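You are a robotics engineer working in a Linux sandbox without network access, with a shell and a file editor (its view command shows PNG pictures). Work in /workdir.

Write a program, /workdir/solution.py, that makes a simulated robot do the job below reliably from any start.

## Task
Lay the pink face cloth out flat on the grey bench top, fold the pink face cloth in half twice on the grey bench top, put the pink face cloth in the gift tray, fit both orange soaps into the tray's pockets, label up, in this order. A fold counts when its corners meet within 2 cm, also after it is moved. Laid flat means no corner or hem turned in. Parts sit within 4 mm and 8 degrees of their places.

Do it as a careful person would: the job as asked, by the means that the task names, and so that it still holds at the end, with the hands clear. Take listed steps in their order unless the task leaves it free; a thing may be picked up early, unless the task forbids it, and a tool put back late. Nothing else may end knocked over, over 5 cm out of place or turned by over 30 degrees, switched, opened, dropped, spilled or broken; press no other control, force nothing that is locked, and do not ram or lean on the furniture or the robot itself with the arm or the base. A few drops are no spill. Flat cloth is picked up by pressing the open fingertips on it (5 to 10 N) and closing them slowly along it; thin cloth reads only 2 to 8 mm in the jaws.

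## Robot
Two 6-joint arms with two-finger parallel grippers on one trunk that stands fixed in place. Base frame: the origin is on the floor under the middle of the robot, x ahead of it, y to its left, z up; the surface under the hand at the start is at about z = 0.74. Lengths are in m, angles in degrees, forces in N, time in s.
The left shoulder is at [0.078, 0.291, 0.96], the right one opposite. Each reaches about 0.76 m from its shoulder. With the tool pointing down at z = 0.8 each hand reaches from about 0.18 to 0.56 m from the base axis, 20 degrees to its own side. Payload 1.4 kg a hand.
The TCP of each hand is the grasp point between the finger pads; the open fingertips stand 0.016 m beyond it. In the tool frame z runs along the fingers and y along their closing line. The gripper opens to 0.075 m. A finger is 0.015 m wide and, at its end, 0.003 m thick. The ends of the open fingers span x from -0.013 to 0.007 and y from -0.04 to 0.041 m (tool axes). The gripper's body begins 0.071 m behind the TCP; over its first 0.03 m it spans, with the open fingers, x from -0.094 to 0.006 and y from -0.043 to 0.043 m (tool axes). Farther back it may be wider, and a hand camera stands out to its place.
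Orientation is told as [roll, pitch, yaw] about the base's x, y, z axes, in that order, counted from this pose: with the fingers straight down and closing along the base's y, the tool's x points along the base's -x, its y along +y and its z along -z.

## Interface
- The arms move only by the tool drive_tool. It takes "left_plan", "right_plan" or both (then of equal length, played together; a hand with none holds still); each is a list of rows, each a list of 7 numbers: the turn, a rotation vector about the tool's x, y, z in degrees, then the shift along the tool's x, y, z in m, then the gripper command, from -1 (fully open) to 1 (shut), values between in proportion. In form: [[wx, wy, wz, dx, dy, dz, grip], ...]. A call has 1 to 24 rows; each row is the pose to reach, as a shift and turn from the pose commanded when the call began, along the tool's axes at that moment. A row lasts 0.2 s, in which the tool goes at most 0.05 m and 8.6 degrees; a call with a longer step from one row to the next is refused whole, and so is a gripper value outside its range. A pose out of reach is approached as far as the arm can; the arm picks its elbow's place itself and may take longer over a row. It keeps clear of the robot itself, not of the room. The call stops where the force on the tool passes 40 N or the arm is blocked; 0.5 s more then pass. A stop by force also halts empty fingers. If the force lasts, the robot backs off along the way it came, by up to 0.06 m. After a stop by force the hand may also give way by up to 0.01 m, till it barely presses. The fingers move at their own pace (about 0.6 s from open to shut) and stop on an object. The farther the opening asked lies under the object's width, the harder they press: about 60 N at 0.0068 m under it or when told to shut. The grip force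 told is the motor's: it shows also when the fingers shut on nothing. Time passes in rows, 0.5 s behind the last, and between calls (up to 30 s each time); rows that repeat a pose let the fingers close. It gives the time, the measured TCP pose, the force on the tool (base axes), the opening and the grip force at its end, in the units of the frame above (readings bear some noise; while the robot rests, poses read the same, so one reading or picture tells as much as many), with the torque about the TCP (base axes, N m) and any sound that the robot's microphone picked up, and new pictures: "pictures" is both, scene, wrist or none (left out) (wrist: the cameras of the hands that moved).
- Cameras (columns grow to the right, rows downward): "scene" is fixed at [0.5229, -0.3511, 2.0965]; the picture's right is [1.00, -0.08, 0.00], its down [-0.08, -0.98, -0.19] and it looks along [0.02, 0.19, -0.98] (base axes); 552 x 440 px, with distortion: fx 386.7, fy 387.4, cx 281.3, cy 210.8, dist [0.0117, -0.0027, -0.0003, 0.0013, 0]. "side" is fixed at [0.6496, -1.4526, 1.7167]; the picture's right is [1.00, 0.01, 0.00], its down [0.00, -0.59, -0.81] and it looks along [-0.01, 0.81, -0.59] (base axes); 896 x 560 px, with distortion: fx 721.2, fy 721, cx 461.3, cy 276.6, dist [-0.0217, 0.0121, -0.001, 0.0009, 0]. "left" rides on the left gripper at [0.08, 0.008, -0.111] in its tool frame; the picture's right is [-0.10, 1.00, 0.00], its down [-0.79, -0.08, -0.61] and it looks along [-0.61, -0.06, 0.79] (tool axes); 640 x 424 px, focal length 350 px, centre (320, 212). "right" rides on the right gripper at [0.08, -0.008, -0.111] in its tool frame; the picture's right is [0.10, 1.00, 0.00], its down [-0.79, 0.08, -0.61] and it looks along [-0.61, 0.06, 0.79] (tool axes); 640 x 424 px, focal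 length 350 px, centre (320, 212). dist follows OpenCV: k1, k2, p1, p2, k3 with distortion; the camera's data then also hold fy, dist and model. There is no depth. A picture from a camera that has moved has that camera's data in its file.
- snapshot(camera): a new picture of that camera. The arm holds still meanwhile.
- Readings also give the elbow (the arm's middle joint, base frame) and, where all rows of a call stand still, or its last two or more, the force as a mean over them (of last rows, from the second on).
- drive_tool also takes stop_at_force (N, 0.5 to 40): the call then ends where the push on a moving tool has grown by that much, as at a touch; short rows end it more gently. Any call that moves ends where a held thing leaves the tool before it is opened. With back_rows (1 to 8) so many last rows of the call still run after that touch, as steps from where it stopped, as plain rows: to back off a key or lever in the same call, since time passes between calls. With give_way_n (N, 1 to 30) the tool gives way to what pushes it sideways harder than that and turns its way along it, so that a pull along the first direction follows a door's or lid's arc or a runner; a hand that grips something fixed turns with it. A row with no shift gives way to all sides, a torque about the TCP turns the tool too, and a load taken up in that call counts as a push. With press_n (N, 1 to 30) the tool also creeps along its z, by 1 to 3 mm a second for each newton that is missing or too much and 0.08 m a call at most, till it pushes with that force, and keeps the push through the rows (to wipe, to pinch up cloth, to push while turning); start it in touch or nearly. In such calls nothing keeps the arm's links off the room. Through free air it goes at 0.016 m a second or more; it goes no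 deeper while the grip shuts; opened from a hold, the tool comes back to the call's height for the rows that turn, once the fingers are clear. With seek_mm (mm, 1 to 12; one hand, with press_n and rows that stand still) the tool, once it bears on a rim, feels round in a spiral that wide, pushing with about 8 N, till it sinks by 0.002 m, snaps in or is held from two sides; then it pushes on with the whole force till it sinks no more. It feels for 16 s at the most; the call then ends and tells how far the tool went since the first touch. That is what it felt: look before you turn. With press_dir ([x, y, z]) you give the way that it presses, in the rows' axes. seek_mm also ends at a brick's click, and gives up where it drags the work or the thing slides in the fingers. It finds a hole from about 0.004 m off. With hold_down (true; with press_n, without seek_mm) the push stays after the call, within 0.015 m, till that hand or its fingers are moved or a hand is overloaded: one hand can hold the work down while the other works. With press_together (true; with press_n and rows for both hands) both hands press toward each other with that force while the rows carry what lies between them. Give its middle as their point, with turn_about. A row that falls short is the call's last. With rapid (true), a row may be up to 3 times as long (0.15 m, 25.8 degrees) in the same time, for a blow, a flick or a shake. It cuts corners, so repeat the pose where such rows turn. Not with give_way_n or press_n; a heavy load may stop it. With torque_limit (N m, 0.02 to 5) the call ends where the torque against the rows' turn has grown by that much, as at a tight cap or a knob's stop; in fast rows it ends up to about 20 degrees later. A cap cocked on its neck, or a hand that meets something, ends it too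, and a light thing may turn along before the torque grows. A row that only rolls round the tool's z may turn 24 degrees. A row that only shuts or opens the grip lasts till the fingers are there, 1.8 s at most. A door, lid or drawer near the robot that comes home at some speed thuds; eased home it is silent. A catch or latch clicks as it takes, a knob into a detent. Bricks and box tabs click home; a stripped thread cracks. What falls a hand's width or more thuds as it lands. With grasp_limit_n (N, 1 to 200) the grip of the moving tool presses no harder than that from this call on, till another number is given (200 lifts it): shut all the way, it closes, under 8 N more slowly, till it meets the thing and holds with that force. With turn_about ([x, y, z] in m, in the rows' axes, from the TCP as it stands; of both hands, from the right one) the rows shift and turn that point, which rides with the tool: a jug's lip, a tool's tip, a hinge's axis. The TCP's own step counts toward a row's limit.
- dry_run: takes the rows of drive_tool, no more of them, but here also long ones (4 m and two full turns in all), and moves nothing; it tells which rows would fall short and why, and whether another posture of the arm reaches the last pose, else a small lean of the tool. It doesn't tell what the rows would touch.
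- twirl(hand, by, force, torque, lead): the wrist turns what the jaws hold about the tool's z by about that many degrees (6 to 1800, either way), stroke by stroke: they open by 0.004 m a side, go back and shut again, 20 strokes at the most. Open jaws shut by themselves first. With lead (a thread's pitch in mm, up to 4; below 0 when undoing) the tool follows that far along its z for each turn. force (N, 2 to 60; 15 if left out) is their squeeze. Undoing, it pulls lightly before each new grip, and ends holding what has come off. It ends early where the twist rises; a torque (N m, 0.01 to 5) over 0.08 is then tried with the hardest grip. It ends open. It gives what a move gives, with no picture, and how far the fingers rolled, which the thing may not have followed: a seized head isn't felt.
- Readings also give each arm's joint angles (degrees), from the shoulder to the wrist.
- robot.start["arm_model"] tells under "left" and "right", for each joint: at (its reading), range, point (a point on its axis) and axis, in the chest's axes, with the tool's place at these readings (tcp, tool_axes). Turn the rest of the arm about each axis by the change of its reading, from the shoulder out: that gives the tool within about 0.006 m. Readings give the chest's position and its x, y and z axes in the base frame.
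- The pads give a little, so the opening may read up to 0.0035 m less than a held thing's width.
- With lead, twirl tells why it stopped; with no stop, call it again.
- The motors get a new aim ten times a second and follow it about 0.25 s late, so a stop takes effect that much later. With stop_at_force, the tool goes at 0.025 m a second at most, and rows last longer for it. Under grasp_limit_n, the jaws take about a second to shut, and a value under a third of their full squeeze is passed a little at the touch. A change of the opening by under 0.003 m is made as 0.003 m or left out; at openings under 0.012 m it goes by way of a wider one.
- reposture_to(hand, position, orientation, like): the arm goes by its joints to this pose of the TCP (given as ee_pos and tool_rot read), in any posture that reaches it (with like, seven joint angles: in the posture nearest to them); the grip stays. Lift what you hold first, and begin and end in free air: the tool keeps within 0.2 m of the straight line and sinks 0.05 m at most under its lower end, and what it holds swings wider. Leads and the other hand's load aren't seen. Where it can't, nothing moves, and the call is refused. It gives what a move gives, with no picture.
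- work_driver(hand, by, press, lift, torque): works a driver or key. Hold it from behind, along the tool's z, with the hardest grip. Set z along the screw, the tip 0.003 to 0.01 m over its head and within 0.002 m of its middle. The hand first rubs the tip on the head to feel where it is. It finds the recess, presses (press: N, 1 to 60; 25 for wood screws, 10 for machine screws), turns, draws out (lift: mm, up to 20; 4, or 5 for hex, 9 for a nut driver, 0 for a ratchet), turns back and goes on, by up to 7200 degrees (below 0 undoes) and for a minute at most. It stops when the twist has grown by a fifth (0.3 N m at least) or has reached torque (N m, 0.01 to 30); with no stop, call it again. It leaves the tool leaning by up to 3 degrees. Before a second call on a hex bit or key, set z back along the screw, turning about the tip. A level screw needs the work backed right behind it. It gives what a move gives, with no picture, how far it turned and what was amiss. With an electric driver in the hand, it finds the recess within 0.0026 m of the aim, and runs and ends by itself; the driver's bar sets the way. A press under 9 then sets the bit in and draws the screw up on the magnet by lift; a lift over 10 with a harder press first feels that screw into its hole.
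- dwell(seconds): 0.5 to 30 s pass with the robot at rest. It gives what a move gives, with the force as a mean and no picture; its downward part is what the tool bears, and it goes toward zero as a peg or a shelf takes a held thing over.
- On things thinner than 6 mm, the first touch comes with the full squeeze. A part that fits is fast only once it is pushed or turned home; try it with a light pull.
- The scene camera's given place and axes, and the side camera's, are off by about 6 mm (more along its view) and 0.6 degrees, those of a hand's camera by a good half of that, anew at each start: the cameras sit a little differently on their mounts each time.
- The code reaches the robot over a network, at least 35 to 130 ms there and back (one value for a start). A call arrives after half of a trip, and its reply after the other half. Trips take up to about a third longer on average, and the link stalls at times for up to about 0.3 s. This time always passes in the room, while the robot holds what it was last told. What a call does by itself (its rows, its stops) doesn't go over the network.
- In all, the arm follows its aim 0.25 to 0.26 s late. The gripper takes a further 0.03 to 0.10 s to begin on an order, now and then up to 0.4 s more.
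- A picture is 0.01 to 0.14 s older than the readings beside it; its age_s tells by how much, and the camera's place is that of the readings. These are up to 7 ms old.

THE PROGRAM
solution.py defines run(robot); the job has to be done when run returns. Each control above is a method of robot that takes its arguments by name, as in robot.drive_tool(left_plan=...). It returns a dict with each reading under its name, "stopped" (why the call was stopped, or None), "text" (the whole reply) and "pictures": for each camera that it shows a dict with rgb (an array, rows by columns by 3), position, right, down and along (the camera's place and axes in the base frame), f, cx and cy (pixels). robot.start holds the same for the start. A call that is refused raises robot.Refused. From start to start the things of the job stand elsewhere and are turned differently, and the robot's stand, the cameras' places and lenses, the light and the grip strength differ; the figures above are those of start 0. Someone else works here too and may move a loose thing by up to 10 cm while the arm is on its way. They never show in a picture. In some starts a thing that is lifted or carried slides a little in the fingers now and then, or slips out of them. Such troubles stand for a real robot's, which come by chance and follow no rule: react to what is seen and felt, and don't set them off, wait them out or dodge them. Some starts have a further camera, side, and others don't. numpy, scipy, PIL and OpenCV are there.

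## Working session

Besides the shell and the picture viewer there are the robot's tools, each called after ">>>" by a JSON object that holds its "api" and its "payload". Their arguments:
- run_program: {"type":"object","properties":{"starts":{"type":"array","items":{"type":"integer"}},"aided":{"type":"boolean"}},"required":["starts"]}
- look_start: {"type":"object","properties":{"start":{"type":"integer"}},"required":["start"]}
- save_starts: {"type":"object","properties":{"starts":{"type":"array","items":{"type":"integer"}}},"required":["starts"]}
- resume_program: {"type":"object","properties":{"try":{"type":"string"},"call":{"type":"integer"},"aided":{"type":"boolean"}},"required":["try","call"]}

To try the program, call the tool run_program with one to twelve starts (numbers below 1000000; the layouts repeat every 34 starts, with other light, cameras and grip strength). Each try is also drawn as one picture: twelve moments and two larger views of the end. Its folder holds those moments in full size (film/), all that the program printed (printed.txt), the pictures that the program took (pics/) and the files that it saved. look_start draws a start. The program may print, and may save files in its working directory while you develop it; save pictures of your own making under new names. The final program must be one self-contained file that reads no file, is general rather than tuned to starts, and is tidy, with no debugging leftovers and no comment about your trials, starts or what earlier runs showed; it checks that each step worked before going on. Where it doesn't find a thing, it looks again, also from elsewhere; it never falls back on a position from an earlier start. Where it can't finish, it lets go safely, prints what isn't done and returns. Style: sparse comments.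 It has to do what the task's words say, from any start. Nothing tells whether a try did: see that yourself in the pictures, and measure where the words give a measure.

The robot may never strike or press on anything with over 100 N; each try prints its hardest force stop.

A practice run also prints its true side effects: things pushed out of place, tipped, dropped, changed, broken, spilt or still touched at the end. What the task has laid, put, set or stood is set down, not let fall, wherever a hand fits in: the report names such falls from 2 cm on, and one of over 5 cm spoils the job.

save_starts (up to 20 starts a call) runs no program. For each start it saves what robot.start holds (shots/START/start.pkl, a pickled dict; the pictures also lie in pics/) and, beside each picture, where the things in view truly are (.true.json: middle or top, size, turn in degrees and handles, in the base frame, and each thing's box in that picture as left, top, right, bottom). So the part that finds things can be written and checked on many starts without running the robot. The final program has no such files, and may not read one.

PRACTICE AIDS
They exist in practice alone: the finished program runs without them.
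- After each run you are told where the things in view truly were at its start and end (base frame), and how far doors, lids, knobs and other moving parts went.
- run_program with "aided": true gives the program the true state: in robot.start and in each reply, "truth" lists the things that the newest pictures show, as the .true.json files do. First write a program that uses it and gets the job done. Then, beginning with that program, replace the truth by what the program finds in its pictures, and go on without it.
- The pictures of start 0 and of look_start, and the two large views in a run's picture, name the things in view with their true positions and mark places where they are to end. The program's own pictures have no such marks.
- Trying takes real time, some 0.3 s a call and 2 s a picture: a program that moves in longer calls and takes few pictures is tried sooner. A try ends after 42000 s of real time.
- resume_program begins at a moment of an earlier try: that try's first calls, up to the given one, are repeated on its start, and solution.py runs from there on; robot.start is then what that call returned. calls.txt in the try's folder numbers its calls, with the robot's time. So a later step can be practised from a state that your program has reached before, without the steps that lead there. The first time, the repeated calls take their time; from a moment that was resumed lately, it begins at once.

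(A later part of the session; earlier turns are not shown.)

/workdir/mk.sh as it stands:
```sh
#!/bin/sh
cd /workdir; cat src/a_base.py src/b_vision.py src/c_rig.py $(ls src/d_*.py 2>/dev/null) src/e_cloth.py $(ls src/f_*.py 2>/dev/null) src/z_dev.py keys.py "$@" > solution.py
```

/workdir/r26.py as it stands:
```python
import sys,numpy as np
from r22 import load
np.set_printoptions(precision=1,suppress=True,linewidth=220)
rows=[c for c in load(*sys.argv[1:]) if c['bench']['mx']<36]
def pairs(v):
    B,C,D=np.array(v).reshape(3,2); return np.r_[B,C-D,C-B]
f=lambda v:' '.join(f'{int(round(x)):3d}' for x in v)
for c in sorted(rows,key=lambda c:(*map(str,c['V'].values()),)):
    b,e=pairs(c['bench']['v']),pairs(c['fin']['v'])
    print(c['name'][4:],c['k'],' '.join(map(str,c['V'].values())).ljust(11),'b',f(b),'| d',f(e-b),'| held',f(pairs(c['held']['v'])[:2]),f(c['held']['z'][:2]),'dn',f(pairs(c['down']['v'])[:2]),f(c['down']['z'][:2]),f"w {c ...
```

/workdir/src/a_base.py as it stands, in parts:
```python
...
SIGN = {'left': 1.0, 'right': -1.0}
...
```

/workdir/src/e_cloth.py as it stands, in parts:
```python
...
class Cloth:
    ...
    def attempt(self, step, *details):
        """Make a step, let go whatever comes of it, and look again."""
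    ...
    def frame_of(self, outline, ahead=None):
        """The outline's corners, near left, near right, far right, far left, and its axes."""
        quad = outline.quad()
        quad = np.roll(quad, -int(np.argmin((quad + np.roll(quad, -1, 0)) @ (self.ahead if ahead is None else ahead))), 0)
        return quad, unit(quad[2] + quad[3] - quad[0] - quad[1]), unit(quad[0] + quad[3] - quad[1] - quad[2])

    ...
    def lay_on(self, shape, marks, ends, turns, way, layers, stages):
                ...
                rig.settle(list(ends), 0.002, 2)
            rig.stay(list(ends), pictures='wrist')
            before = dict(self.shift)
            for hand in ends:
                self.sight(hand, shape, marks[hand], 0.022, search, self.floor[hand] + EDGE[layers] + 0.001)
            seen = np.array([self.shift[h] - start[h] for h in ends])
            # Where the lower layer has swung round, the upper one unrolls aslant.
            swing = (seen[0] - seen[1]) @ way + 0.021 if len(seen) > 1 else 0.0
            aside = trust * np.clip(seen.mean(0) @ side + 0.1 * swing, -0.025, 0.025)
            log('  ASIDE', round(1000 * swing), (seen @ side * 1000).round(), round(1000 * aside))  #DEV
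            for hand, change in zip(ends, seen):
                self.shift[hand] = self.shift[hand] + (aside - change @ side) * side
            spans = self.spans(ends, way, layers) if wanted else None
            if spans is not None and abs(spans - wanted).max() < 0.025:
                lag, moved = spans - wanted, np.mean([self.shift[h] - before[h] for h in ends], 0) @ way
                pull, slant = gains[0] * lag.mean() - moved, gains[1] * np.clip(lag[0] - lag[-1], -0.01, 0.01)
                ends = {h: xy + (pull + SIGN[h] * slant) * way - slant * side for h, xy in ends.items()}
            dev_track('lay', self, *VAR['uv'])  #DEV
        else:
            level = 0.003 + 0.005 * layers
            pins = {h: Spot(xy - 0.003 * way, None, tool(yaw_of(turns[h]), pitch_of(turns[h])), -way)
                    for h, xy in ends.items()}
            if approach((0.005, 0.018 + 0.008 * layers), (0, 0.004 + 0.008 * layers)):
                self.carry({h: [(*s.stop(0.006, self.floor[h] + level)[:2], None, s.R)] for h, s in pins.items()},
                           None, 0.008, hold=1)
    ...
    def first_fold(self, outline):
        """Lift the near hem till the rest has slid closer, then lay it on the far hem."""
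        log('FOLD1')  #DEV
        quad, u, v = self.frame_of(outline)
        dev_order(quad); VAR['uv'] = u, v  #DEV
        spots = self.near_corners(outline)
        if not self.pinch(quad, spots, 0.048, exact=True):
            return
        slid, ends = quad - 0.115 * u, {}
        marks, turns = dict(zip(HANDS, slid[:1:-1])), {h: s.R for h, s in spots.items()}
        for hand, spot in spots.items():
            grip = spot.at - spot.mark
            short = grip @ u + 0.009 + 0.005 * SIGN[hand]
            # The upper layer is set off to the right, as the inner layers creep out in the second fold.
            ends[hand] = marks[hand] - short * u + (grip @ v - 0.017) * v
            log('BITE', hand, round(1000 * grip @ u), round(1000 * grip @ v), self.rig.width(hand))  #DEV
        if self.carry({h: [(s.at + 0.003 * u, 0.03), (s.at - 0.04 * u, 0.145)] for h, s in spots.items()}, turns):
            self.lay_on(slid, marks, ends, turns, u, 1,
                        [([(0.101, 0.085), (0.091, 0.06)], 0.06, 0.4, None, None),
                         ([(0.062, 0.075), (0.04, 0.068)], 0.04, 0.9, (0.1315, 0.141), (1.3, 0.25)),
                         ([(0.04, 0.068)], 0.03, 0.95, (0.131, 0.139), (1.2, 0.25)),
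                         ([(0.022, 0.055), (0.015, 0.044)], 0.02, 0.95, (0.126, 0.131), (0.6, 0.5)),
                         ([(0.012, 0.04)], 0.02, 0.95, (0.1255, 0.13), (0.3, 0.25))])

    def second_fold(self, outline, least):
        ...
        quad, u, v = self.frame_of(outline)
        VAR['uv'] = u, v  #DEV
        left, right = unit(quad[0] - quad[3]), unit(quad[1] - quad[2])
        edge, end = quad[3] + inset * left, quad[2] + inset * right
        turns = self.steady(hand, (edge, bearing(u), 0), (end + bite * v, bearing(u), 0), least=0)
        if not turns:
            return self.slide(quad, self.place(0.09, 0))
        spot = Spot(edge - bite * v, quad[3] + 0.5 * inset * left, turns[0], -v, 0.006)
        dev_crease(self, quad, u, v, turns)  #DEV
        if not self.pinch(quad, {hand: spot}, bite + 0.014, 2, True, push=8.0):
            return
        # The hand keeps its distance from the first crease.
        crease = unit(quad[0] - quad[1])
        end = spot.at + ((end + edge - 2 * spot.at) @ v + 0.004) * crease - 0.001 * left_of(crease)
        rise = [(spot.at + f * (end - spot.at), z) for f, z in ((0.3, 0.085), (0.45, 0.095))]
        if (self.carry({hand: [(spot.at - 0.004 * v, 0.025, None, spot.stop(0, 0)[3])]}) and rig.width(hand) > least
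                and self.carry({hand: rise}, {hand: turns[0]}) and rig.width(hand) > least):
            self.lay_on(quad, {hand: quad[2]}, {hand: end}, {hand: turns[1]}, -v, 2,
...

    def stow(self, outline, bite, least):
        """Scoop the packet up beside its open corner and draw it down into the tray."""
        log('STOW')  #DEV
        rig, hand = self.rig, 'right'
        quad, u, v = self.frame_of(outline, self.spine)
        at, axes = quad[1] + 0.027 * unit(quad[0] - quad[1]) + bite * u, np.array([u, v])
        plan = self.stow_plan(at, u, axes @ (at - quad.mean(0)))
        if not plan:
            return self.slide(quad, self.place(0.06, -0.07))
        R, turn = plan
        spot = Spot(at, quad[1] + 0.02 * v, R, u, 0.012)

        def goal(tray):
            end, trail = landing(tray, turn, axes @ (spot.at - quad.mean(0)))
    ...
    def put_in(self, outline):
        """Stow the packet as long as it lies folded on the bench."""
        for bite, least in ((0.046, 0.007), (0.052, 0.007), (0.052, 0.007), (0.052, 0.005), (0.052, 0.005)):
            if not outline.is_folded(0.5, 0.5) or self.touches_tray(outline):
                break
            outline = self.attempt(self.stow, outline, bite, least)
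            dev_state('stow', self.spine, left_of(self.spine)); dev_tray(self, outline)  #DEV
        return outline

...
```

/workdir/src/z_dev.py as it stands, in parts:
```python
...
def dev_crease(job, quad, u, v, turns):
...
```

```bash
cd /workdir; cat r28.py; python3 r28.py 053; python3 r23.py 053; python3 r20.py 048 050 051 2>/dev/null | tail -50
```

```text
import re,glob,sys,numpy as np
from r22 import nums,st
np.set_printoptions(precision=1,suppress=True,linewidth=220)
R=[]
for r in sys.argv[1:]:
  for f in sorted(glob.glob(f'runs/{r}_start*/log.txt')):
    c=None
    for l in open(f):
        l=l.rstrip().replace('np.float64','')
        if l=='FOLD1': c=dict(name=f.split('/')[1].replace('_start','_'),bite=[],span=[],aside=[],tr=[],g=[])
        if c is None: continue
        if l.startswith('BITE'): c['bite'].append(nums(l))
        if l.startswith('  gauge'): c['g'].append(nums(l))
        if l.startswith('  SPAN'): c['span'].append(eval(l[7:].split(']')[0]+']'))
        if l.startswith('  ASIDE'): c['aside'].append(nums(l))
        if l.startswith('TR lay'): c['tr'].append(np.array(nums(l)))
        if l.startswith('ST fold1'):
            if 'B-A' in l and len(c['tr'])>=4 and all(None not in s for s in c['span']):
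                c['f1']=np.array(nums(l.split('B-A')[1].replace('C-D',''))[:4]); R.append(c)
            c=None
for c in R:
    t=np.array(c['tr']); c['Lt'],c['C'],c['D'],c['Rt'],c['B'],c['A']=t[:,0:3],t[:,3:6],t[:,6:9],t[:,11:14],t[:,14:17],t[:,17:20]
    c['oheld']=(c['C']+c['B']-c['A']-c['D'])[:,1]/2; c['dheld']=((c['C']-c['D'])-(c['B']-c['A']))[:,0]
    c['ds']=np.array([s[0]-s[1] for s in c['span']]); c['ms']=np.mean(c['span'],1)
if __name__=='__main__':
  f=lambda v:' '.join(f'{int(round(x)):3d}' for x in v)
  for c in sorted(R,key=lambda c:c['f1'][1]+c['f1'][3]):
    print(c['name'].ljust(8),'gR gL',f(c['f1'][[0,2]]),'o',f(c['f1'][[1,3]]),'| oheld',f(c['oheld']),'| dheld',f(c['dheld'][-2:]),'| ds',f(c['ds']),'| ms',f(c['ms']),'| aside',f(c['aside'][-1]),'swing',f([(c['D']-c['A'])[-1,0]]),'wid',f([(c['C']-c['B'])[-1,1]]),'gy',f([b[1] for b in c['bite']]))
053_122  gR gL  -3  10 o -22 -22 | oheld -26 -19 -14 -17 -22 | dheld   0  10 | ds  -5   2   2  -4 | ms 141 138 128 127 | aside  -5  12   9  10 swing -20 wid 265 gy -18  22
053_131  gR gL -12   1 o -18 -22 | oheld -16 -14 -15 -14 -20 | dheld -17  -4 | ds  -9 -12   2  -5 | ms 136 137 129 130 | aside  -1   1  -8  -4 swing  -5 wid 251 gy -22  23
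053_110  gR gL -11   1 o -20 -17 | oheld -26 -24 -22 -18 -21 | dheld  -9  -7 | ds  -8  -7   3   1 | ms 136 136 129 129 | aside  -5  13   5   8 swing -23 wid 260 gy -19  22
053_137  gR gL  -4   9 o -16 -17 | oheld -30 -25 -16 -22 -20 | dheld  -2  -6 | ds  -4   6  -7  -5 | ms 145 137 129 129 | aside  -9  19   5  11 swing -28 wid 252 gy -19  21
053_138  gR gL  -5  15 o -18 -15 | oheld -22 -20 -21 -21 -21 | dheld  -7  -8 | ds  -5  -6  -8  -6 | ms 141 137 125 125 | aside   8   9   3   7 swing -15 wid 257 gy -24  20
053_108  gR gL   1   7 o -14 -14 | oheld -18 -12  -8 -10 -11 | dheld -15 -12 | ds  -5   2  -5  -4 | ms 144 141 128 129 | aside -10  16   7  10 swing -24 wid 243 gy -14  25
053_206  gR gL  -6  11 o  -9 -18 | oheld  -6 -15 -16 -18 -14 | dheld  -4 -13 | ds -15 -16 -11  -7 | ms 134 134 126 125 | aside  14 -13 -21 -15 swing  -5 wid 252 gy -21  20
053_214  gR gL  -5   5 o -12 -13 | oheld -20 -23  -2 -16 -16 | dheld  -6 -13 | ds -16  13 -11  -9 | ms 140 134 132 130 | aside   0   4   4   4 swing -18 wid 253 gy -25  25
053_113  gR gL  -7   3 o -11 -12 | oheld -28 -27 -26 -22 -20 | dheld -11 -14 | ds -11 -11  -5  -4 | ms 135 135 129 128 | aside -11  10   9   8 swing -31 wid 257 gy -25  25
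053_129  gR gL  -3 -23 o -11  -9 | oheld  -8  -8 -10 -15 -16 | dheld  -9  -6 | ds  -6  -8  -4  -4 | ms 138 135 128 128 | aside   4  -3 -11  -6 swing -10 wid 262 gy -21  21
053_140  gR gL   1  -4 o  -8  -9 | oheld -20 -18 -14 -14 -14 | dheld -10 -18 | ds -12  -9  -8  -8 | ms 143 140 130 131 | aside  -4   7   1   3 swing -21 wid 259 gy -23  21
053_205  gR gL  -7  -4 o  -5  -7 | oheld -34 -31 -22 -18 -17 | dheld  -3 -11 | ds -19  -9  -6  -6 | ms 143 136 131 131 | aside -21  13  17  13 swing -37 wid 258 gy -25  25
053_108  f1 BA [  1. -14.] CD [  7. -14.] | f2 BA [-14.   0.] CD [-16.  -4.] DA [ 1. 12.] CB [-1.  8.] w2 7.2 bite [[40.0, -14.0], [36.0, 25.0]] [5.0, 4.0] span [[125.6, 130.6], [126.9, 131.2]]
053_110  f1 BA [-11. -20.] CD [  1. -17.] | f2 BA [-17.  11.] CD [-7.  1.] DA [-3.  1.] CB [ 7. -9.] w2 7.5 bite [[38.0, -19.0], [34.0, 22.0]] [4.7, 3.8] span [[130.8, 128.1], [129.3, 128.4]]
053_113  f1 BA [ -7. -11.] CD [  3. -12.] | f2 BA [-11.   6.] CD [-15.  -2.] DA [ 2. 13.] CB [-2.  5.] w2 7.8 bite [[37.0, -25.0], [39.0, 25.0]] [4.4, 4.2] span [[126.2, 131.3], [126.2, 129.8]]
053_122  f1 BA [ -3. -22.] CD [ 10. -22.] | f2 BA [-20.   4.] CD [ -3. -10.] DA [-9.  7.] CB [ 8. -7.] w2 7.5 bite [[32.0, -18.0], [39.0, 22.0]] [3.9, 6.5] span [[129.6, 127.2], [124.8, 128.8]]
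053_129  f1 BA [ -3. -11.] CD [-23.  -9.] | f2 BA [-8.  3.] CD [-60.  -1.] DA [44. 12.] CB [-8.  8.] w2 7.4 bite [[37.0, -21.0], [40.0, 21.0]] [3.8, 4.8] span [[126.3, 130.7], [126.3, 130.7]]
053_131  f1 BA [-12. -18.] CD [  1. -22.] | f2 BA [-18.  10.] CD [ 1. -5.] DA [-9. 19.] CB [10.  4.] w2 8.3 bite [[32.0, -22.0], [37.0, 23.0]] [4.2, 5.5] span [[129.6, 128.0], [127.5, 132.9]]
053_137  f1 BA [ -4. -16.] CD [  9. -17.] | f2 BA [-14.   2.] CD [-7. -9.] DA [-3.  9.] CB [ 4. -2.] w2 7.5 bite [[37.0, -19.0], [36.0, 21.0]] [3.9, 3.9] span [[125.6, 132.3], [126.8, 132.0]]
053_138  f1 BA [ -5. -18.] CD [ 15. -15.] | f2 BA [-15.   0.] CD [ -5. -13.] DA [-8.  7.] CB [ 2. -6.] w2 7.4 bite [[36.0, -24.0], [41.0, 20.0]] [3.7, 4.2] span [[120.8, 128.8], [121.6, 128.0]]
053_140  f1 BA [ 1. -8.] CD [-4. -9.] | f2 BA [-9. -1.] CD [-12.  -1.] DA [6. 3.] CB [3. 3.] w2 7.6 bite [[35.0, -23.0], [36.0, 21.0]] [3.8, 3.8] span [[126.1, 134.6], [126.6, 135.1]]
053_205  f1 BA [-7. -5.] CD [-4. -7.] | f2 BA [-3.  6.] CD [-18.  -2.] DA [13.  5.] CB [-2. -3.] w2 6.9 bite [[39.0, -25.0], [38.0, 25.0]] [4.6, 5.0] span [[128.3, 133.8], [128.1, 134.2]]
053_206  f1 BA [-6. -9.] CD [ 11. -18.] | f2 BA [-10.   6.] CD [-6. -9.] DA [-4.  8.] CB [ 0. -7.] w2 7.1 bite [[33.0, -21.0], [40.0, 20.0]] [4.0, 5.5] span [[120.5, 131.5], [121.2, 128.1]]
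053_214  f1 BA [ -5. -12.] CD [  5. -13.] | f2 BA [-10.   4.] CD [-11.   0.] DA [2. 4.] CB [1. 0.] w2 7.5 bite [[38.0, -25.0], [36.0, 25.0]] [5.4, 4.0] span [[126.5, 137.7], [125.4, 134.0]]
[ -5.1 -13.7   2.6 -14.6 -12.4   4.2 -13.2  -4.6   2.7   8.3   1.8  -0.5] [ 3.8  5.   9.5  4.7  4.6  3.6 15.1  4.4 13.9  4.8  4.8  5.8]
[[ 1.    0.26 -0.04  0.37  0.22 -0.91 -0.3  -0.1   0.26 -0.17 -0.39  0.36]
 [ 0.26  1.   -0.41  0.79  0.96 -0.21 -0.4   0.4   0.51 -0.11 -0.69  0.34]
 [-0.04 -0.41  1.   -0.58 -0.49 -0.09  0.84 -0.67 -0.9  -0.11  0.51 -0.54]
 [ 0.37  0.79 -0.58  1.    0.88 -0.38 -0.63  0.54  0.71 -0.29 -0.77  0.4 ]]
051_113  bench -16   8 -13  12   4   1 | fin -14  11 -17  18   0   4 mx 25 top 34 | w  8.8  8.6 ez  2.8 in -0.5 sd  2.3 zA  9 31 p(6, 0) yaw    7 ar 0.289
051_131  bench  -7  10  -8  21   4   5 | fin  -8  13  -3  23   9   1 mx 25 top 41 | w 10.4  9.9 ez  3.6 in  0.2 sd -0.3 zA  4 23 p(10, 0) yaw   -5 ar 0.286
051_206  bench -13  15 -15  14  -8  20 | fin -12  14 -15  15 -12  22 mx 25 top 33 | w 10.3 10.1 ez  3.8 in  1.2 sd  2.8 zA 11 32 p(0, 0) yaw  -11 ar 0.275
050_128  bench  -8   6  -8   9   5   6 | fin  -8   5   0   1  15  -8 mx 26 top 61 | w 10.0  9.2 ez  5.8 in -4.2 sd  2.4 zA  4 29 p(12, 0) yaw  -16 ar 0.238
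051_113  bench -25  19 -18  23  -3   6 | fin -22  13 -14  14  -2   1 mx 26 top 36 | w  8.3  7.8 ez  6.8 in -4.9 sd  6.0 zA  4  5 p(4, 0) yaw    8 ar 0.274
051_206  bench  -8  15  -8  14 -10  20 | fin -22  15 -11   9  -9  12 mx 26 top 41 | w 10.5  9.7 ez  3.8 in  0.7 sd -0.4 zA  3 23 p(2, 0) yaw  -16 ar 0.275
051_110  bench -21   8  -9  14   8   1 | fin -21  13  -9  17   4   4 mx 27 top 37 | w  9.2  8.6 ez  1.9 in -1.3 sd -3.0 zA  3 22 p(8, 0) yaw   -1 ar 0.297
051_214  bench -16   0 -16   0  -2  -6 | fin -15  -7  -8 -14   8 -20 mx 27 top 45 | w  9.8  9.6 ez  8.4 in -4.0 sd -1.4 zA  3 19 p(2, 0) yaw   -6 ar 0.257
051_214  bench -32  34 -21  25 -19  20 | fin -11  25 -20  19 -18  13 mx 27 top 37 | w  9.2  8.1 ez  8.9 in  1.9 sd -3.4 zA  4  9 p(4, 0) yaw   13 ar 0.273
051_110  bench   3   5  11  13  23   2 | fin   2   2  13   7  28  -4 mx 28 top 47 | w 10.4 10.1 ez  0.5 in -1.7 sd -3.4 zA  3 31 p(10, 0) yaw    2 ar 0.287
051_131  bench -15  16 -12  30  -2   9 | fin -15  15   1  25  12   7 mx 28 top 39 | w  8.6  8.3 ez  7.9 in -3.6 sd -0.3 zA  7 32 p(6, 0) yaw  -14 ar 0.297
051_131  bench  -8   6   1  19  15   3 | fin -13  14   2  28  14  11 mx 28 top 39 | w  9.9  9.4 ez  5.3 in -0.0 sd  0.3 zA  4 24 p(2, 0) yaw  -11 ar 0.307
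051_108  bench -13   6 -14  12   3   1 | fin -20  13 -20  21  -6   6 mx 29 top 40 | w  8.3  7.9 ez 11.4 in -1.4 sd  1.2 zA  7 15 p(8, 0) yaw   -3 ar 0.283
051_110  bench -14   8 -15  18   0   2 | fin -21   8  -9  14   8   1 mx 30 top 38 | w  8.8  8.3 ez  1.9 in -1.6 sd -1.3 zA  3 19 p(8, 0) yaw   -7 ar 0.295
051_113  bench -22  13 -14  14  -2   1 | fin -28  12 -19  10  -7  -5 mx 30 top 40 | w  9.1  8.6 ez  3.1 in  1.8 sd  2.4 zA  6  9 p(0, 0) yaw    9 ar 0.272
051_113  bench -14  11 -17  18   0   4 | fin -25  19 -18  23  -3   6 mx 31 top 39 | w 10.7  9.9 ez  0.8 in -0.2 sd  2.6 zA 10 37 p(8, 0) yaw    8 ar 0.288
051_129  bench -20   8  -3  11  12  -2 | fin -24   8  -9  11   6   0 mx 31 top 41 | w  9.0  8.3 ez  6.0 in  0.3 sd  2.1 zA 11 26 p(0, 0) yaw   -3 ar 0.286
051_131  bench  -7   8  18  15  30  -1 | fin  -8  11   9  24  23   9 mx 31 top 42 | w  8.6  7.8 ez  3.9 in  1.1 sd  0.1 zA  3 18 p(4, 0) yaw    1 ar 0.304
050_139  bench  -9   4 -12  -8  -2  -2 | fin -16  -2 -30 -12 -19 -15 mx 32 top 45 | w  8.4  8.0 ez 12.8 in -1.5 sd  2.8 zA  9 26 p(6, 180) yaw  -52 ar 0.251
051_122  bench   8  -5   8   1  30 -15 | fin   2  -6   7  -1  26 -18 mx 32 top 41 | w 11.2 10.7 ez  4.8 in -3.3 sd -2.1 zA  3 19 p(2, 0) yaw   -1 ar 0.274
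051_131  bench  -8  13  -3  23   9   1 | fin -15  16 -12  30  -2   9 mx 32 top 40 | w  8.8  8.3 ez  6.4 in -4.7 sd  0.4 zA  6 20 p(2, 0) yaw   -6 ar 0.302
051_206  bench -12  14 -15  15 -12  22 | fin -23  23 -21  22 -18  24 mx 32 top 40 | w  9.7  9.5 ez  4.3 in -1.9 sd -3.8 zA  7 36 p(0, 0) yaw  -15 ar 0.277
051_122  bench   4  -7   5   3  17 -17 | fin   8  -5   8   1  30 -15 mx 33 top 39 | w 11.2 10.9 ez  6.4 in -3.1 sd  1.1 zA  3 23 p(0, 0) yaw  -12 ar 0.268
051_129  bench -24   8  -9  11   6   0 | fin -15  16   5  21  18  14 mx 33 top 44 | w  8.0  7.7 ez  6.9 in -1.7 sd  2.4 zA  9 25 p(0, 0) yaw   -4 ar 0.301
051_110  bench   2   2  13   7  28  -4 | fin -11   9   6  12  22   0 mx 34 top 40 | w 10.7 10.1 ez  0.9 in -0.8 sd -1.0 zA  3 20 p(8, 0) yaw    4 ar 0.3
051_129  bench -15   2 -10  11   5   2 | fin -20   8  -3  11  12  -2 mx 34 top 41 | w  9.3  8.3 ez  6.6 in -1.7 sd -1.4 zA  6 24 p(0, 0) yaw   -2 ar 0.28
051_140  bench  -6   2 -14  19   9   7 | fin  18   2   8  15  33   8 mx 34 top 44 | w 10.4  9.5 ez  8.4 in -2.0 sd  3.8 zA  3 19 p(6, 0) yaw    1 ar 0.273
051_140  bench  18   2   8  15  33   8 | fin  24   2  11  16  35  10 mx 37 top 43 | w  8.8  7.9 ez  8.0 in -3.7 sd  3.1 zA  3 17 p(0, 0) yaw    2 ar 0.275
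051_131  bench -13  14   2  28  14  11 | fin  -7   8  18  15  30  -1 mx 38 top 45 | w  8.8  8.6 ez  5.7 in -1.2 sd  1.0 zA 15 30 p(8, 0) yaw   -2 ar 0.288
051_129  bench -15  16   5  21  18  14 | fin -22  20   2  23  17  14 mx 39 top 40 | w  9.0  8.3 ez  6.7 in -0.5 sd  2.1 zA  8 29 p(4, 0) yaw   -2 ar 0.315
051_122  bench   2  -6   7  -1  26 -18 | fin   8 -10  15  -6  36 -22 mx 42 top 46 | w 10.9  9.9 ez  3.3 in -2.6 sd -1.5 zA  3 19 p(2, 0) yaw    7 ar 0.276
051_122  bench   8 -10  15  -6  36 -22 | fin   5 -13  16 -10  32 -29 mx 43 top 47 | w 10.9 10.7 ez  3.4 in -1.7 sd -1.6 zA  5 36 p(4, 0) yaw   14 ar 0.279
051_122  bench   5 -13  16 -10  32 -29 | fin   9  -9  19  -5  40 -24 mx 46 top 47 | w  9.9  9.9 ez  5.4 in -2.0 sd -1.9 zA  3 24 p(0, 0) yaw   12 ar 0.281
051_122  bench   9  -9  19  -5  40 -24 | fin   5  -7  18  -5  40 -24 mx 46 top 49 | w 10.9  9.6 ez  2.9 in -2.9 sd -1.8 zA  2 20 p(0, 0) yaw   13 ar 0.282
051_214  bench -37  49 -25  35 -21  28 | fin -32  34 -21  25 -19  20 mx 46 top 36 | w  9.1  8.7 ez  9.2 in  0.2 sd  2.0 zA  3  3 p(0, 0) yaw   10 ar 0.286
051_113  bench -36  38 -33  34 -21  20 | fin  -9  50 -16  46 -14  30 mx 50 top 46 | w  7.3  7.0 ez  0.9 in -2.4 sd  0.2 zA 10 41 p(14, 0) yaw   16 ar 0.294
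051_113  bench -28  12 -19  10  -7  -5 | fin -36  38 -33  34 -21  20 mx 52 top 41 | w  7.5  7.3 ez  5.1 in -2.1 sd -2.2 zA  5  4 p(2, 0) yaw    8 ar 0.29
051_214  bench -19  -8 -16 -11  -2 -15 | fin -38  35 -38  36 -26  30 mx 52 top 41 | w  8.1  7.8 ez 11.2 in -1.4 sd  2.3 zA  4  3 p(10, 0) yaw    2 ar 0.299
051_138  bench -24   2 -17  -1 -15  -3 | fin -40  39 -40  38 -37  36 mx 56 top 32 | w  8.3  7.6 ez  3.9 in -4.2 sd  4.9 zA  2  3 p(4, 0) yaw   -7 ar 0.314
051_129  bench -22  20   2  23  17  14 | fin -25  21   9  25  35  21 mx 60 top 41 | w  8.6  8.0 ez  5.6 in -1.4 sd  2.8 zA  9 33 p(0, 0) yaw    2 ar 0.314
051_214  bench -38  35 -38  36 -26  30 | fin -37  49 -25  35 -21  28 mx 62 top 36 | w  8.7  8.3 ez  8.8 in  3.7 sd -0.4 zA 15 39 p(18, 0) yaw    9 ar 0.286
051_205  bench -14  -5 -16  -1   0 -16 | fin -37  41 -50  42 -29  28 mx 65 top 40 | w  8.5  7.9 ez 11.9 in -2.7 sd -2.2 zA  3  4 p(12, 0) yaw  -10 ar 0.303
051_205  bench -37  41 -50  42 -29  28 | fin -40  53 -32  51 -23  27 mx 66 top 35 | w  8.5  7.8 ez 11.1 in  3.7 sd  2.2 zA  3 16 p(24, 0) yaw    4 ar 0.307
051_140  bench  24   2  11  16  35  10 | fin  53   9  36  27  63  22 mx 67 top 44 | w  8.6  7.9 ez  7.3 in -1.6 sd  2.8 zA  3 27 p(4, 0) yaw    2 ar 0.305
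051_137  bench -19   0 -12   2   4  -6 | fin -69  33 -61  36 -50  34 mx 76 top 37 | w  8.1  7.8 ez 11.7 in -2.5 sd -1.0 zA  5  3 p(4, 0) yaw  -11 ar 0.313
051_129  bench -25  21   9  25  35  21 | fin -25  21  -2  35  61 -21 mx 96 top 48 | w  8.0  7.4 ez  3.8 in  2.0 sd  2.7 zA 13 30 p(4, 0) yaw   10 ar 0.311
051_205  bench -40  53 -32  51 -23  27 | fin -74  64 -53  54 -34  38 mx 98 top 37 | w  8.9  8.5 ez 11.8 in  3.1 sd  1.7 zA  4  4 p(4, 0) yaw    8 ar 0.341
051_138  bench -40  39 -40  38 -37  36 | fin -95  49 -93  47 -90  43 mx 107 top 30 | w  8.8  7.7 ez  4.7 in -3.5 sd  1.3 zA  3  3 p(0, 0) yaw  -12 ar 0.34
051_138  bench -95  49 -93  47 -90  43 | fin -120  34 -120  33 -115  30 mx 125 top 31 | w  8.8  8.5 ez  3.6 in -1.7 sd  2.2 zA  3  3 p(0, 0) yaw  -21 ar 0.345
051_140  bench  53   9  36  27  63  22 | fin  48   1  36  23 138 -28 mx 141 top 41 | w  8.1  7.6 ez  8.7 in  4.1 sd  1.3 zA  3 17 p(4, 0) yaw   12 ar 0.342
```

```bash
cd /workdir; cat src/x35.py src/x36.py; python3 r26.py 052 053 | tail -70
```

```text
def cycle(self, outline, V):
    log('STOW'); log('VARIANT', V)
    rig, hand, bite = self.rig, 'right', V.get('bite', 0.046)
    quad, u, v = self.frame_of(outline, self.spine)
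    if V.get('side', 'open') == 'open':
        w, s, mark = u, 1, quad[1] + 0.02 * v
        at = quad[1] + V.get('inset', 0.027) * unit(quad[0] - quad[1]) + bite * w
        home = self.place(0.12, -0.1)
    else:
        w, s, mark = -v, -1, quad[0] + 0.03 * u
        at = quad[0] + V['inset'] * unit(quad[3] - quad[0]) + bite * w
        home = self.place(0.06, -0.145 + V['inset'])
    yaw = bearing(w) - 90 * s
    turns = self.steady(hand, (at - 0.025 * w, yaw, 8 * s), (at, yaw, 40 * s), (home + 0.06 * w, yaw, 40 * s), (home, yaw, 35 * s), (home - 0.025 * w, yaw, 10 * s), least=-4)
    if not turns: return self.slide(quad, self.place(0.11, -0.08))
    R = tool(yaw, pitch_of(turns[0])); log('  plans', [(0, round(pitch_of(R)), 0)])
    spot = Spot(at, mark, R, w, V.get('step', 0.012))
    VAR['bias'] = V.get('bias', -0.003)
    if not self.pinch(quad, {hand: spot}, min(bite + 0.018, 0.074), 4, True, V.get('push', 8.0)): return
    rig.stay([hand], pictures='wrist'); dev_state('held', u, v)
    if rig.width(hand) < 0.005:
        log('NOTE thin', rig.width(hand)); return self.unroll({hand: spot}, 0.013, bite + 0.012)
    end = Spot(home, None, R, w, 0.008, spot.trim)
    def down(*stops, **options):
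        return self.carry({hand: [(end.at + x * w, self.floor[hand] + z, None, end.stop(0, 0, 0.004 * (z > 0.03))[3]) for x, z in stops]}, **options)
    self.carry({hand: [(spot.at + x * w, z) for x, z in ((0.005, 0.045), (0.025, 0.095), (0.03, 0.15))]}, {hand: spot.stop(0, 0)[3]})
    d = V.get('drag', 0.06) / 0.06
    down((0.06 * d, 0.15), step=0.025, hold=1)
    down((0.055 * d, 0.105), (0.035 * d, 0.069), (0.013 * d, 0.044), step=0.012)
    down((0.002, 0.029), (0, 0.022), step=0.01, hold=1, pictures='wrist'); dev_state('down', u, v)
    self.unroll({hand: end}, V.get('level', 0.013), min(bite + 0.012, 0.074))
    rig.stay([hand], pictures='wrist')
    self.spine = u
def cycles(self, outline, variants):
    for i, V in enumerate(variants):
        if not 0.2 < outline.area / CLOTH ** 2 < 0.34: break
        outline = self.attempt(cycle, self, outline, V)
        dev_state('stow', self.spine, left_of(self.spine)); log('BED along 0 0 across 0 0 area', round(outline.area / CLOTH ** 2, 3))
    return outline
def resumed(robot):
    dev_reply(robot.start); VAR['cap'] = 1e9
    rig = Rig(robot); dev_resync(rig); job = Cloth(rig)
    o = job.look(); q, u, v = job.frame_of(o); job.spine = v
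    oc = np.array(TRUTH['pink face cloth']['own_corners']); A, B, C, D = np.argsort(oc[:, 2]); VAR['pairs'] = dict(left=(C, D), right=(B, A)); VAR['order'] = [C, B, A, D]
    dev_state('fold2', v, -u)
    return job, o
VARIANTS = [dict(n='big', bite=0.054), dict(n='pin', bite=0.054, level=0.004), dict(n='firm', bite=0.054, bias=0.0005, push=11.0, level=0.008), dict(n='corner', bite=0.054, inset=0.018)]
def put_in(self, outline):
    if not outline.is_folded(0.5, 0.5): return outline
    k = int(abs(self.rig.robot.start['pictures']['scene']['position'][0]) * 1e4)
    cycles(self, outline, [VARIANTS[(k + i) % len(VARIANTS)] for i in range(6)])
    raise TimeoutError
Cloth.put_in = put_in
real_run=run
def run(robot):
    dev_reply(robot.start); VAR['cap']=CAP; VAR['crease']=True
    try: real_run(robot)
    except TimeoutError: pass
    except Exception: log('  | EXC',traceback.format_exc()[-600:])
    log('END',NOW[0])
CAP=450
108 3 big 0.054   b -23  12 -14   7   2  12 | d  -1   0  -1  -5   3  -1 | held  -3  11   6   8 dn  -4   9  21  24 w 12.2 11.5 ez 10.4 in -2.9  1.3
110 0 big 0.054   b -17  11  -7   1   7  -9 | d   8  10   3   4 -12  -4 | held  -3  10   7  16 dn  -1  11  22  34 w  9.0  8.5 ez  1.6 in -3.2 -3.2
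110 4 big 0.054   b   1  22  -9  16 -21  -4 | d   2  -2  -5   2  -4  -2 | held  12  12   2   2 dn  10  11  17  20 w 11.4 11.1 ez  2.5 in -4.7 -3.7
113 2 big 0.054   b   7   6 -14   3  -5   5 | d  -3   1   1   0   3  -3 | held   6   1   4  13 dn   5   2  27  37 w 11.2 10.9 ez  3.6 in -1.2  2.2
122 0 big 0.054   b -20   4  -3 -10   8  -7 | d   5  -2   0   5  -5   0 | held   6   0   7  11 dn   4   1  24  31 w  8.3  8.1 ez  3.7 in -3.9  2.4
122 4 big 0.054   b -28   0  -3   1   8 -12 | d  -6  -5  -1   1  17  -1 | held   6  -8   9  12 dn   5  -6  28  30 w  9.4  8.8 ez  8.3 in  0.6  2.3
131 0 big 0.054   b -18  10   1  -5  10   4 | d   1   6  -3   3  -1  -5 | held   7   1   3  14 dn  10  -1  21  30 w  9.1  8.6 ez  4.0 in  0.3  0.5
131 4 big 0.054   b -19  21  -2  -1  16   0 | d   1   4  -2  -1   0   6 | held   2  18   3   6 dn   6  16  18  20 w 10.9  9.9 ez  3.4 in -1.9  1.1
137 3 big 0.054   b -19   2  -3  -8  -1   5 | d  -2   1  -2   0   2  -2 | held  -7   5  13   4 dn  -8   5  26  18 w 10.5  9.9 ez 10.8 in -5.0 -0.3
138 3 big 0.054   b -16  -1  -2  -7   0  -6 | d   1  -1   3  -3   6   0 | held  -5   4   7   6 dn  -5   5  27  27 w 11.2 10.4 ez  3.6 in -4.5  2.7
140 0 big 0.054   b  -9  -1 -12  -1   3   3 | d  -1   2  -3   3  -4   0 | held  -6   2   6  14 dn  -4   0  17  28 w 11.5 10.6 ez  8.3 in -2.7 -0.6
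140 4 big 0.054   b -15  11 -15   2   2   7 | d  -6   4  -1  -1   4   0 | held  -2  13   3   3 dn  -1  11  22  20 w 11.3 11.2 ez 10.4 in  1.5  1.6
205 3 big 0.054   b  -2   5 -15   5  -3   4 | d  -4   4   0   1   5  -3 | held  -1   4   6  20 dn   1   4  22  36 w 10.9 10.3 ez 10.7 in -0.8 -1.5
206 3 big 0.054   b  -2  11   1 -10   0  -9 | d   2   2  -1   0   0   1 | held   3   9   6  14 dn   3   9  24  32 w 11.8 11.1 ez  3.0 in -4.1 -3.0
214 1 big 0.054   b -12  10 -11   3   1   2 | d   0  -1   3  -1   1   3 | held  -4   9   6   9 dn  -2   8  18  24 w 12.0 11.4 ez  8.2 in -1.7 -1.2
214 5 big 0.054   b -13  13  -2   2   1   4 | d  -7  -4   1  -2   4   2 | held  -4  12   7   4 dn  -4  12  23  21 w 10.4  9.7 ez  8.4 in -4.9  0.0
108 2 corner 0.054 0.018 b -14   4 -15   0  -5  13 | d  -9   8   1   7   7  -1 | held  -4   3   5   7 dn  -1   3  21  26 w 12.2 11.9 ez 10.2 in -1.5 -2.6
110 3 corner 0.054 0.018 b   4  21 -10  10 -20  -6 | d  -3   1   1   6  -1   2 | held  -1  20   6   8 dn  -1  21  26  26 w  8.7  8.3 ez  1.5 in -4.5 -0.3
113 1 corner 0.054 0.018 b   5   8 -14   3 -12   8 | d   2  -2   0   0   7  -3 | held   4   3   3  13 dn   5   3  24  34 w 11.4 11.2 ez  2.1 in -1.3  0.6
113 5 corner 0.054 0.018 b   4  11 -14   2   3  -1 | d   5  -2  -1   0   4   1 | held   0  10   6  16 dn   1  10  30  40 w 10.9 10.7 ez  3.2 in -4.5  1.7
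122 3 corner 0.054 0.018 b -20  -2  -3  -2   9  -7 | d  -8   2   0   3  -1  -5 | held  -2  -4   5   6 dn  -1  -4  23  25 w  8.6  8.1 ez  2.9 in -0.6  1.1
131 3 corner 0.054 0.018 b -18  18  -2  -2  11   3 | d  -1   3   0   1   5  -3 | held  10   9   3   7 dn   8  11  20  25 w 10.1  9.9 ez  3.7 in  0.4 -0.0
137 2 corner 0.054 0.018 b -14   2  -5  -9  -2   1 | d  -5   0   2   1   1   4 | held  -4  -1  12  11 dn  -4  -1  26  26 w 10.8 10.2 ez 10.7 in -3.8 -0.6
138 2 corner 0.054 0.018 b -18   0  -3  -6  -7  -3 | d   2  -1   1  -1   7  -3 | held  -2  -2  12  13 dn  -2  -2  26  28 w  9.8  9.3 ez  5.7 in -1.7 -1.6
140 3 corner 0.054 0.018 b -13   9 -14   0   1   6 | d  -2   2  -1   2   1   1 | held  -3   8   6   7 dn  -3   8  23  25 w 11.5 11.3 ez 10.2 in  0.3  0.6
205 2 corner 0.054 0.018 b   1   5 -12   0  -4   1 | d  -3   0  -3   5   1   3 | held  -7   6   8  18 dn  -5   4  21  31 w 11.5 11.2 ez 10.0 in -2.0 -2.2
206 2 corner 0.054 0.018 b   2   8   2 -10  -3  -8 | d  -4   3  -1   0   3  -1 | held   0   6   3  14 dn   2   6  26  37 w 11.3 10.9 ez  3.7 in -4.2 -3.0
214 0 corner 0.054 0.018 b -10   4 -11   0   1   0 | d  -2   6   0   3   0   2 | held  -1   2   4  18 dn   1   2  18  33 w 11.6 10.9 ez  8.4 in -2.1 -0.7
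214 4 corner 0.054 0.018 b -10  11  -2   1   0   5 | d  -3   2   0   1   1  -1 | held   0  12   4   5 dn   1  11  17  19 w 12.6 11.6 ez  8.6 in -1.9  0.4
140 1 crease 0.035 0.046 b -16   9 -11   7  -3 -14 | d   4   1   3  -2   0   0 | held -18   5   3   3 dn -12  10   3   3 w 11.7 11.3 ez  0.6 in -3.1 -4.0
140 3 crease 0.035 0.054 b -23  14  -4  16   1 -12 | d   1  -4  -1 -13   6 -17 | held -23  15   3   3 dn -21  10   4   3 w 12.1 11.7 ez  0.0 in  1.0  1.7
140 2 crease 0.06 0.036 b -12  10  -8   5  -3 -14 | d -11   4   4  11   4   2 | held -16  10   3   3 dn -23  14   2   3 w 10.4 10.1 ez  0.3 in  1.4 -1.2
140 0 crease 0.06 0.046 b -13   9  -8   0   1  -1 | d  -3   0  -3   7  -4 -13 | held -13   9   3   5 dn -16   7   3   3 w 12.4 11.2 ez  0.9 in -0.7 -4.1
108 1 firm 0.054 0.0005 11.0 0.008 b -12   0 -13   2  -6  13 | d  -2   4  -2  -2   1   0 | held  -6  -1   4   4 dn  -6  -1  20  21 w 13.0 12.6 ez  8.6 in -1.2 -0.0
108 5 firm 0.054 0.0005 11.0 0.008 b -26  18 -14   2  12  11 | d   0  -3  -2  -2   0  -2 | held  -1  16   7   7 dn  -1  17  22  22 w 10.4  9.4 ez  8.8 in -3.7 -0.6
110 2 firm 0.054 0.0005 11.0 0.008 b -30  16 -11   4   7  -5 | d  34   5   1   6 -27  -1 | held  11   8   3   7 dn  10  10  15  23 w 10.3  9.7 ez  1.2 in -4.2  1.2
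113 0 firm 0.054 0.0005 11.0 0.008 b -11   6 -15  -2  -2   5 | d  16   2   1   5 -10   3 | held   0   3   3  14 dn   1   4  24  36 w 10.9 10.7 ez  0.9 in -2.2 -0.3
113 4 firm 0.054 0.0005 11.0 0.008 b  -5  10 -15   3   9  -2 | d   9   1   1  -1  -6   1 | held   1   7   6  13 dn   3   7  25  33 w 11.4 10.7 ez  1.2 in -1.1  1.0
122 2 firm 0.054 0.0005 11.0 0.008 b -17  -2  -5  -3  -3  -5 | d  -3   0   2   1  12  -2 | held   7  -5  24  10 dn   4  -5  43  28 w 11.7 10.9 ez  2.7 in -4.8 -0.3
129 2 firm 0.054 0.0005 11.0 0.008 b -13  11  -5  12 -11  14 | d  -4   9 -10  -1   6  -4 | held  -2  11   6  10 dn  -1  11  24  29 w 12.2 11.5 ez  4.1 in  3.9 -3.0
131 2 firm 0.054 0.0005 11.0 0.008 b -13  13   0  -4   2   4 | d  -5   5  -2   2   9  -1 | held  -2   9   3   6 dn  -2   9  20  25 w 11.7 10.4 ez  3.0 in -1.0  0.2
137 1 firm 0.054 0.0005 11.0 0.008 b -13   3  -4  -9  -2  -1 | d  -1  -1  -1   0   0   2 | held  -5  -1   8   8 dn  -5  -1  22  22 w 10.2  9.9 ez  9.0 in -4.0 -0.6
137 5 firm 0.054 0.0005 11.0 0.008 b -22   1  -5  -8   2   2 | d  -4   2   1  -2   4   3 | held -10   9   3   7 dn  -8   7  16  23 w 11.1 10.5 ez  9.9 in -4.1 -0.7
138 1 firm 0.054 0.0005 11.0 0.008 b -15   6  -9  -5  -3  -5 | d  -3  -6   6  -1  -4   2 | held  -2  -1  11   9 dn  -3  -1  27  25 w 11.7 10.4 ez  2.5 in -0.7  2.1
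138 5 firm 0.054 0.0005 11.0 0.008 b -25  -4   2 -11   4  -5 | d   7  10  -6   1   7   0 | held  -5   0   4   4 dn  -6  -1  18  20 w 12.2 11.6 ez  5.4 in -0.4  1.0
140 2 firm 0.054 0.0005 11.0 0.008 b -11   7 -14   1   0   3 | d  -2   2   0  -1   1   3 | held  -3   6  10   8 dn  -4   6  29  27 w 12.8 12.6 ez  8.5 in -0.1  3.0
205 1 firm 0.054 0.0005 11.0 0.008 b   2  -5 -16   3  -7   1 | d  -1  10   4  -3   3   0 | held   8 -11   6  15 dn  10 -11  22  32 w 12.2 10.9 ez  9.6 in -0.7  2.1
206 1 firm 0.054 0.0005 11.0 0.008 b  -5   7  -5  -9  -3  -9 | d   7   1   7  -1   0   1 | held   1   1   4  16 dn   3   1  23  34 w 12.8 11.3 ez  2.7 in -1.3 -2.8
206 5 firm 0.054 0.0005 11.0 0.008 b   0  17   2 -13   0  -8 | d  -1   5  -1   0  -1   0 | held   3  15   7  15 dn   5  14  28  35 w 11.8 10.9 ez  2.0 in -2.8 -0.5
214 3 firm 0.054 0.0005 11.0 0.008 b  -3   8  -2   1   0   6 | d  -7   3   0   0   0  -1 | held   0   8   6  12 dn   1   8  22  29 w 12.6 11.6 ez  6.9 in  2.8 -1.3
108 0 pin 0.054 0.004 b -14   0 -16  -4  -1   8 | d   2   0   3   6  -5   5 | held  -5  -1   3   7 dn  -1  -5  17  24 w 11.5 10.4 ez  9.6 in -0.6  1.4
108 4 pin 0.054 0.004 b -24  12 -15   2   5  11 | d  -2   6   1   0   7   0 | held  -4  17   9   3 dn  -2  12  30  22 w 11.2 10.8 ez 10.9 in -3.6  0.7
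110 1 pin 0.054 0.004 b  -9  21  -4   5  -5 -13 | d -21  -5  -7  -1  12   8 | held   2  20  11   5 dn   2  21  28  21 w  9.6  9.4 ez  1.8 in -1.3 -0.7
110 5 pin 0.054 0.004 b   3  20 -14  18 -25  -6 | d  10   3   5   4  -7  -8 | held   5  23   4   5 dn   7  23  16  18 w 10.4 10.0 ez  0.5 in -2.4 -1.6
113 3 pin 0.054 0.004 b   4   7 -13   3  -2   2 | d  -9   3  -2   0  11  -4 | held   0   5   3  15 dn   1   4  29  40 w 11.7 11.2 ez  3.0 in -4.6  2.6
122 1 pin 0.054 0.004 b -15   2  -3  -5   3  -7 | d  -2  -4  -2   2  -6   2 | held   2  -2  13   6 dn   2  -2  30  22 w 13.0 11.7 ez  3.6 in  0.1  0.5
122 5 pin 0.054 0.004 b -34  -5  -4   2  25 -13 | d  34  -4   2   1 -25  -1 | held  -6   0   9   7 dn  -9  -1  26  26 w  9.1  8.6 ez  7.9 in -1.2  0.8
129 1 pin 0.054 0.004 b  -8   7 -13  11 -12  11 | d  -5   4   8   1   1   3 | held  -1   8   3   4 dn  -2   8  26  27 w 10.9 10.6 ez  4.9 in -2.4 -2.1
131 1 pin 0.054 0.004 b -17  16  -2  -2   9  -1 | d   4  -3   2  -2  -7   5 | held   5  11   3   9 dn   6  10  19  26 w 10.7 10.1 ez  5.0 in  0.4  0.5
131 5 pin 0.054 0.004 b -18  25  -4  -2  16   6 | d  11 -10   2  -2  -7   7 | held   9  15   3   9 dn  10  25  33  26 w 10.4  9.9 ez  3.7 in  0.5  0.6
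137 0 pin 0.054 0.004 b -14   2  -7  -9   4  -2 | d   1   1   3   0  -6   1 | held  -1  -1   3   9 dn   4 -11   4  23 w 10.8  9.9 ez 11.0 in -2.7  2.1
137 4 pin 0.054 0.004 b -21   3  -5  -8   1   3 | d  -1  -2   0   0   1  -1 | held -11   8   3   3 dn -14   8  19  19 w 10.8 10.2 ez 10.8 in -3.6 -1.4
138 0 pin 0.054 0.004 b -15   0  -5 -13   2  -6 | d   0   6  -4   8  -5   1 | held   0   0   8  13 dn   2   0  24  31 w  9.9  9.3 ez  3.4 in -4.3  2.0
138 4 pin 0.054 0.004 b -15  -2   1 -10   6  -6 | d -10  -2   1  -1  -2   1 | held  -8  -3   4   4 dn  -8  -3  23  22 w 12.1 11.4 ez  3.8 in  2.9  1.1
140 1 pin 0.054 0.004 b -10   1 -15   2  -1   3 | d  -1   6   1  -1   1   0 | held  -3   2  10   9 dn  -4   2  25  24 w 12.8 12.8 ez  9.6 in  2.3 -0.0
140 5 pin 0.054 0.004 b -21  15 -16   1   6   7 | d  -2   3   0   1   3   1 | held   2  14   5   7 dn   3  14  24  25 w 11.7 10.8 ez  9.6 in  0.6  0.3
205 0 pin 0.054 0.004 b  -3   6 -18  -2  -2  -3 | d   5 -11   2   5  -5   4 | held   2   1  11  19 dn   7  -4  27  36 w 10.2  9.6 ez 10.4 in -2.0  0.4
206 0 pin 0.054 0.004 b -10   6  -6  -9   0  -7 | d   5   1   1   0  -3  -2 | held   0   2   3  17 dn   2   1  18  34 w 11.5 10.9 ez  2.9 in -1.8 -3.9
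206 4 pin 0.054 0.004 b   0  13   0 -10   0  -8 | d   0   4   2  -3   0   0 | held   1  10   3  13 dn   3  10  19  30 w 12.4 12.0 ez  3.6 in -3.2  2.4
214 2 pin 0.054 0.004 b -12   9  -8   2   2   5 | d   9  -1   6  -1  -2   1 | held  -3   7   6   8 dn  -3   7  20  25 w 10.3  9.8 ez  8.5 in -2.6 -0.5
```

```bash
cd /workdir; cp src/e_cloth.py v/e_cloth_053.py; python3 - <<'E'
import re
s=open('src/e_cloth.py').read()
s=s.replace("(pull + SIGN[h] * slant) * way - slant * side","(pull + SIGN[h] * slant) * way - 0.35 * slant * side")
s=s.replace("(grip @ v - 0.017) * v","(grip @ v - 0.0145) * v")
s=s.replace("seen.mean(0) @ side + 0.1 * swing","seen.mean(0) @ side + 0.08 * swing")
s=s.replace("def stow(self, outline, bite, least):","def stow(self, outline, least):")
s=s.replace("""        rig, hand = self.rig, 'right'
        quad, u, v = self.frame_of(outline, self.spine)
        at, axes = quad[1] + 0.027 *""","""        rig, hand, bite = self.rig, 'right', 0.054
        quad, u, v = self.frame_of(outline, self.spine)
        at, axes = quad[1] + 0.02 *""")
s=s.replace("for bite, least in ((0.046, 0.007), (0.052, 0.007), (0.052, 0.007), (0.052, 0.005), (0.052, 0.005)):","for least in (0.007, 0.007, 0.007, 0.005, 0.005):")
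s=s.replace("self.attempt(self.stow, outline, bite, least)","self.attempt(self.stow, outline, least)")
s=s.replace("        dev_crease(self, quad, u, v, turns)  #DEV\n","")
open('src/e_cloth.py','w').write(s)
E
diff v/e_cloth_053.py src/e_cloth.py | grep '^>' ; cat > /tmp/o.py <<'E'
import sys,numpy as np
sys.argv=['x','050','051','053']
exec(open('/workdir/r28.py').read().split("if __name__")[0])
for tag in ('050','051','053'):
    S=[c for c in R if c['name'].startswith(tag)]
    o=np.array([c['f1'][[1,3]].mean() for c in S]); print(tag,len(S),o.mean().round(1),o.std().round(1), 'oheld',np.mean([c['oheld'][-1] for c in S]).round(1))
S=[c for c in R if c['name'].startswith('053')]
sl=np.array([ (np.clip(c['ds']-np.array([-9.5,-8,-5,-4.5]),-10,10)*np.array([.25,.25,.5,.25])).sum() for c in S]); o=np.array([c['f1'][[1,3]].mean() for c in S]); sw=np.array([(c['D']-c['A'])[-1,0] for c in S])
print(sl.round(1),sl.mean())
X=np.c_[np.ones(len(S)),sl,sw+21]; b=np.linalg.lstsq(X,o,rcond=None)[0]; print(b,(o-X@b).std())
E
python3 /tmp/o.py; grep -n "stopped" -B12 runs/053_start131/log.txt | cut -c1-190 | head -40
```

```text
>             aside = trust * np.clip(seen.mean(0) @ side + 0.08 * swing, -0.025, 0.025)
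>                 ends = {h: xy + (pull + SIGN[h] * slant) * way - 0.35 * slant * side for h, xy in ends.items()}
>             ends[hand] = marks[hand] - short * u + (grip @ v - 0.0145) * v
>     def stow(self, outline, least):
>         rig, hand, bite = self.rig, 'right', 0.054
>         at, axes = quad[1] + 0.02 * unit(quad[0] - quad[1]) + bite * u, np.array([u, v])
>         for least in (0.007, 0.007, 0.007, 0.005, 0.005):
>             outline = self.attempt(self.stow, outline, least)
050 12 -11.7 2.9 oheld -15.0
051 12 -9.1 3.5 oheld -13.0
053 12 -14.1 4.6 oheld -17.5
[ 3.8  5.7 -1.   7.4  1.2  2.2  2.7 -0.5 -3.7 -3.1 -7.  -3.3] 0.366666666666666
[-13.5  -0.8  -0.2] 2.5917545216975366
22-  carry   t=48 l p=[0.32  0.301 0.793] e=[ 4.8 -1.9  0.9] rot=[  8.  -5. -66.] F=[-1. -2. -3.] w=0.0026 ff=52.5
23-  carry   t=48 r p=[0.409 0.106 0.791] e=[-0.   0.5 -7. ] rot=[ -7. -12. 115.] F=[-2. -1. -4.] w=0.0039 ff=52.5
24-  carry   t=53 l p=[0.664 0.283 1.039] e=[-4.9  2.3 -3.8] rot=[ 42. -10. -98.] F=[-10.  -1.  -3.] w=0.0023 ff=52.3
25-  carry   t=53 r p=[0.663 0.051 1.028] e=[ -2.8  -1.3 -15.1] rot=[-61. -32. 116.] F=[-12.  -7.  -4.] w=0.0036 ff=51.9
26-  carry   t=56 l p=[0.331 0.28  0.759] e=[-8.5 -1.1 -1.2] rot=[ -2. -13. -90.] F=[ 5.  2. -3.] w=0.0023 ff=52.0
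27-  carry   t=56 r p=[0.337 0.057 0.767] e=[-0.8 -1.7  0.3] rot=[  0. -11.  91.] F=[ 7.  6. -2.] w=0.0036 ff=52.3
28-LOOK t=65/193 area=1.01 angles=[97, 103, 90, 107] open=1.0 top=0.75 oc=[[0.566, 0.313, 0.743], [0.306, 0.289, 0.743], [0.323, 0.032, 0.743], [0.582, 0.045, 0.743]]
29-FOLD1
30-  sight left [-1. -4.] [ 4. 13.] 0.97
31-  sight right [ 4. -1.] [ 2. 26.] 0.98
32-  sight left [1. 0.] [3. 9.] 0.97
33-  sight right [-1. -1.] [ 6. 25.] 0.98
34:  | ['stopped in row 3 (left hand): the force on the tool passed its limit at 40 N (the readings are from after the stop); the commanded pose is now the measured one']
```

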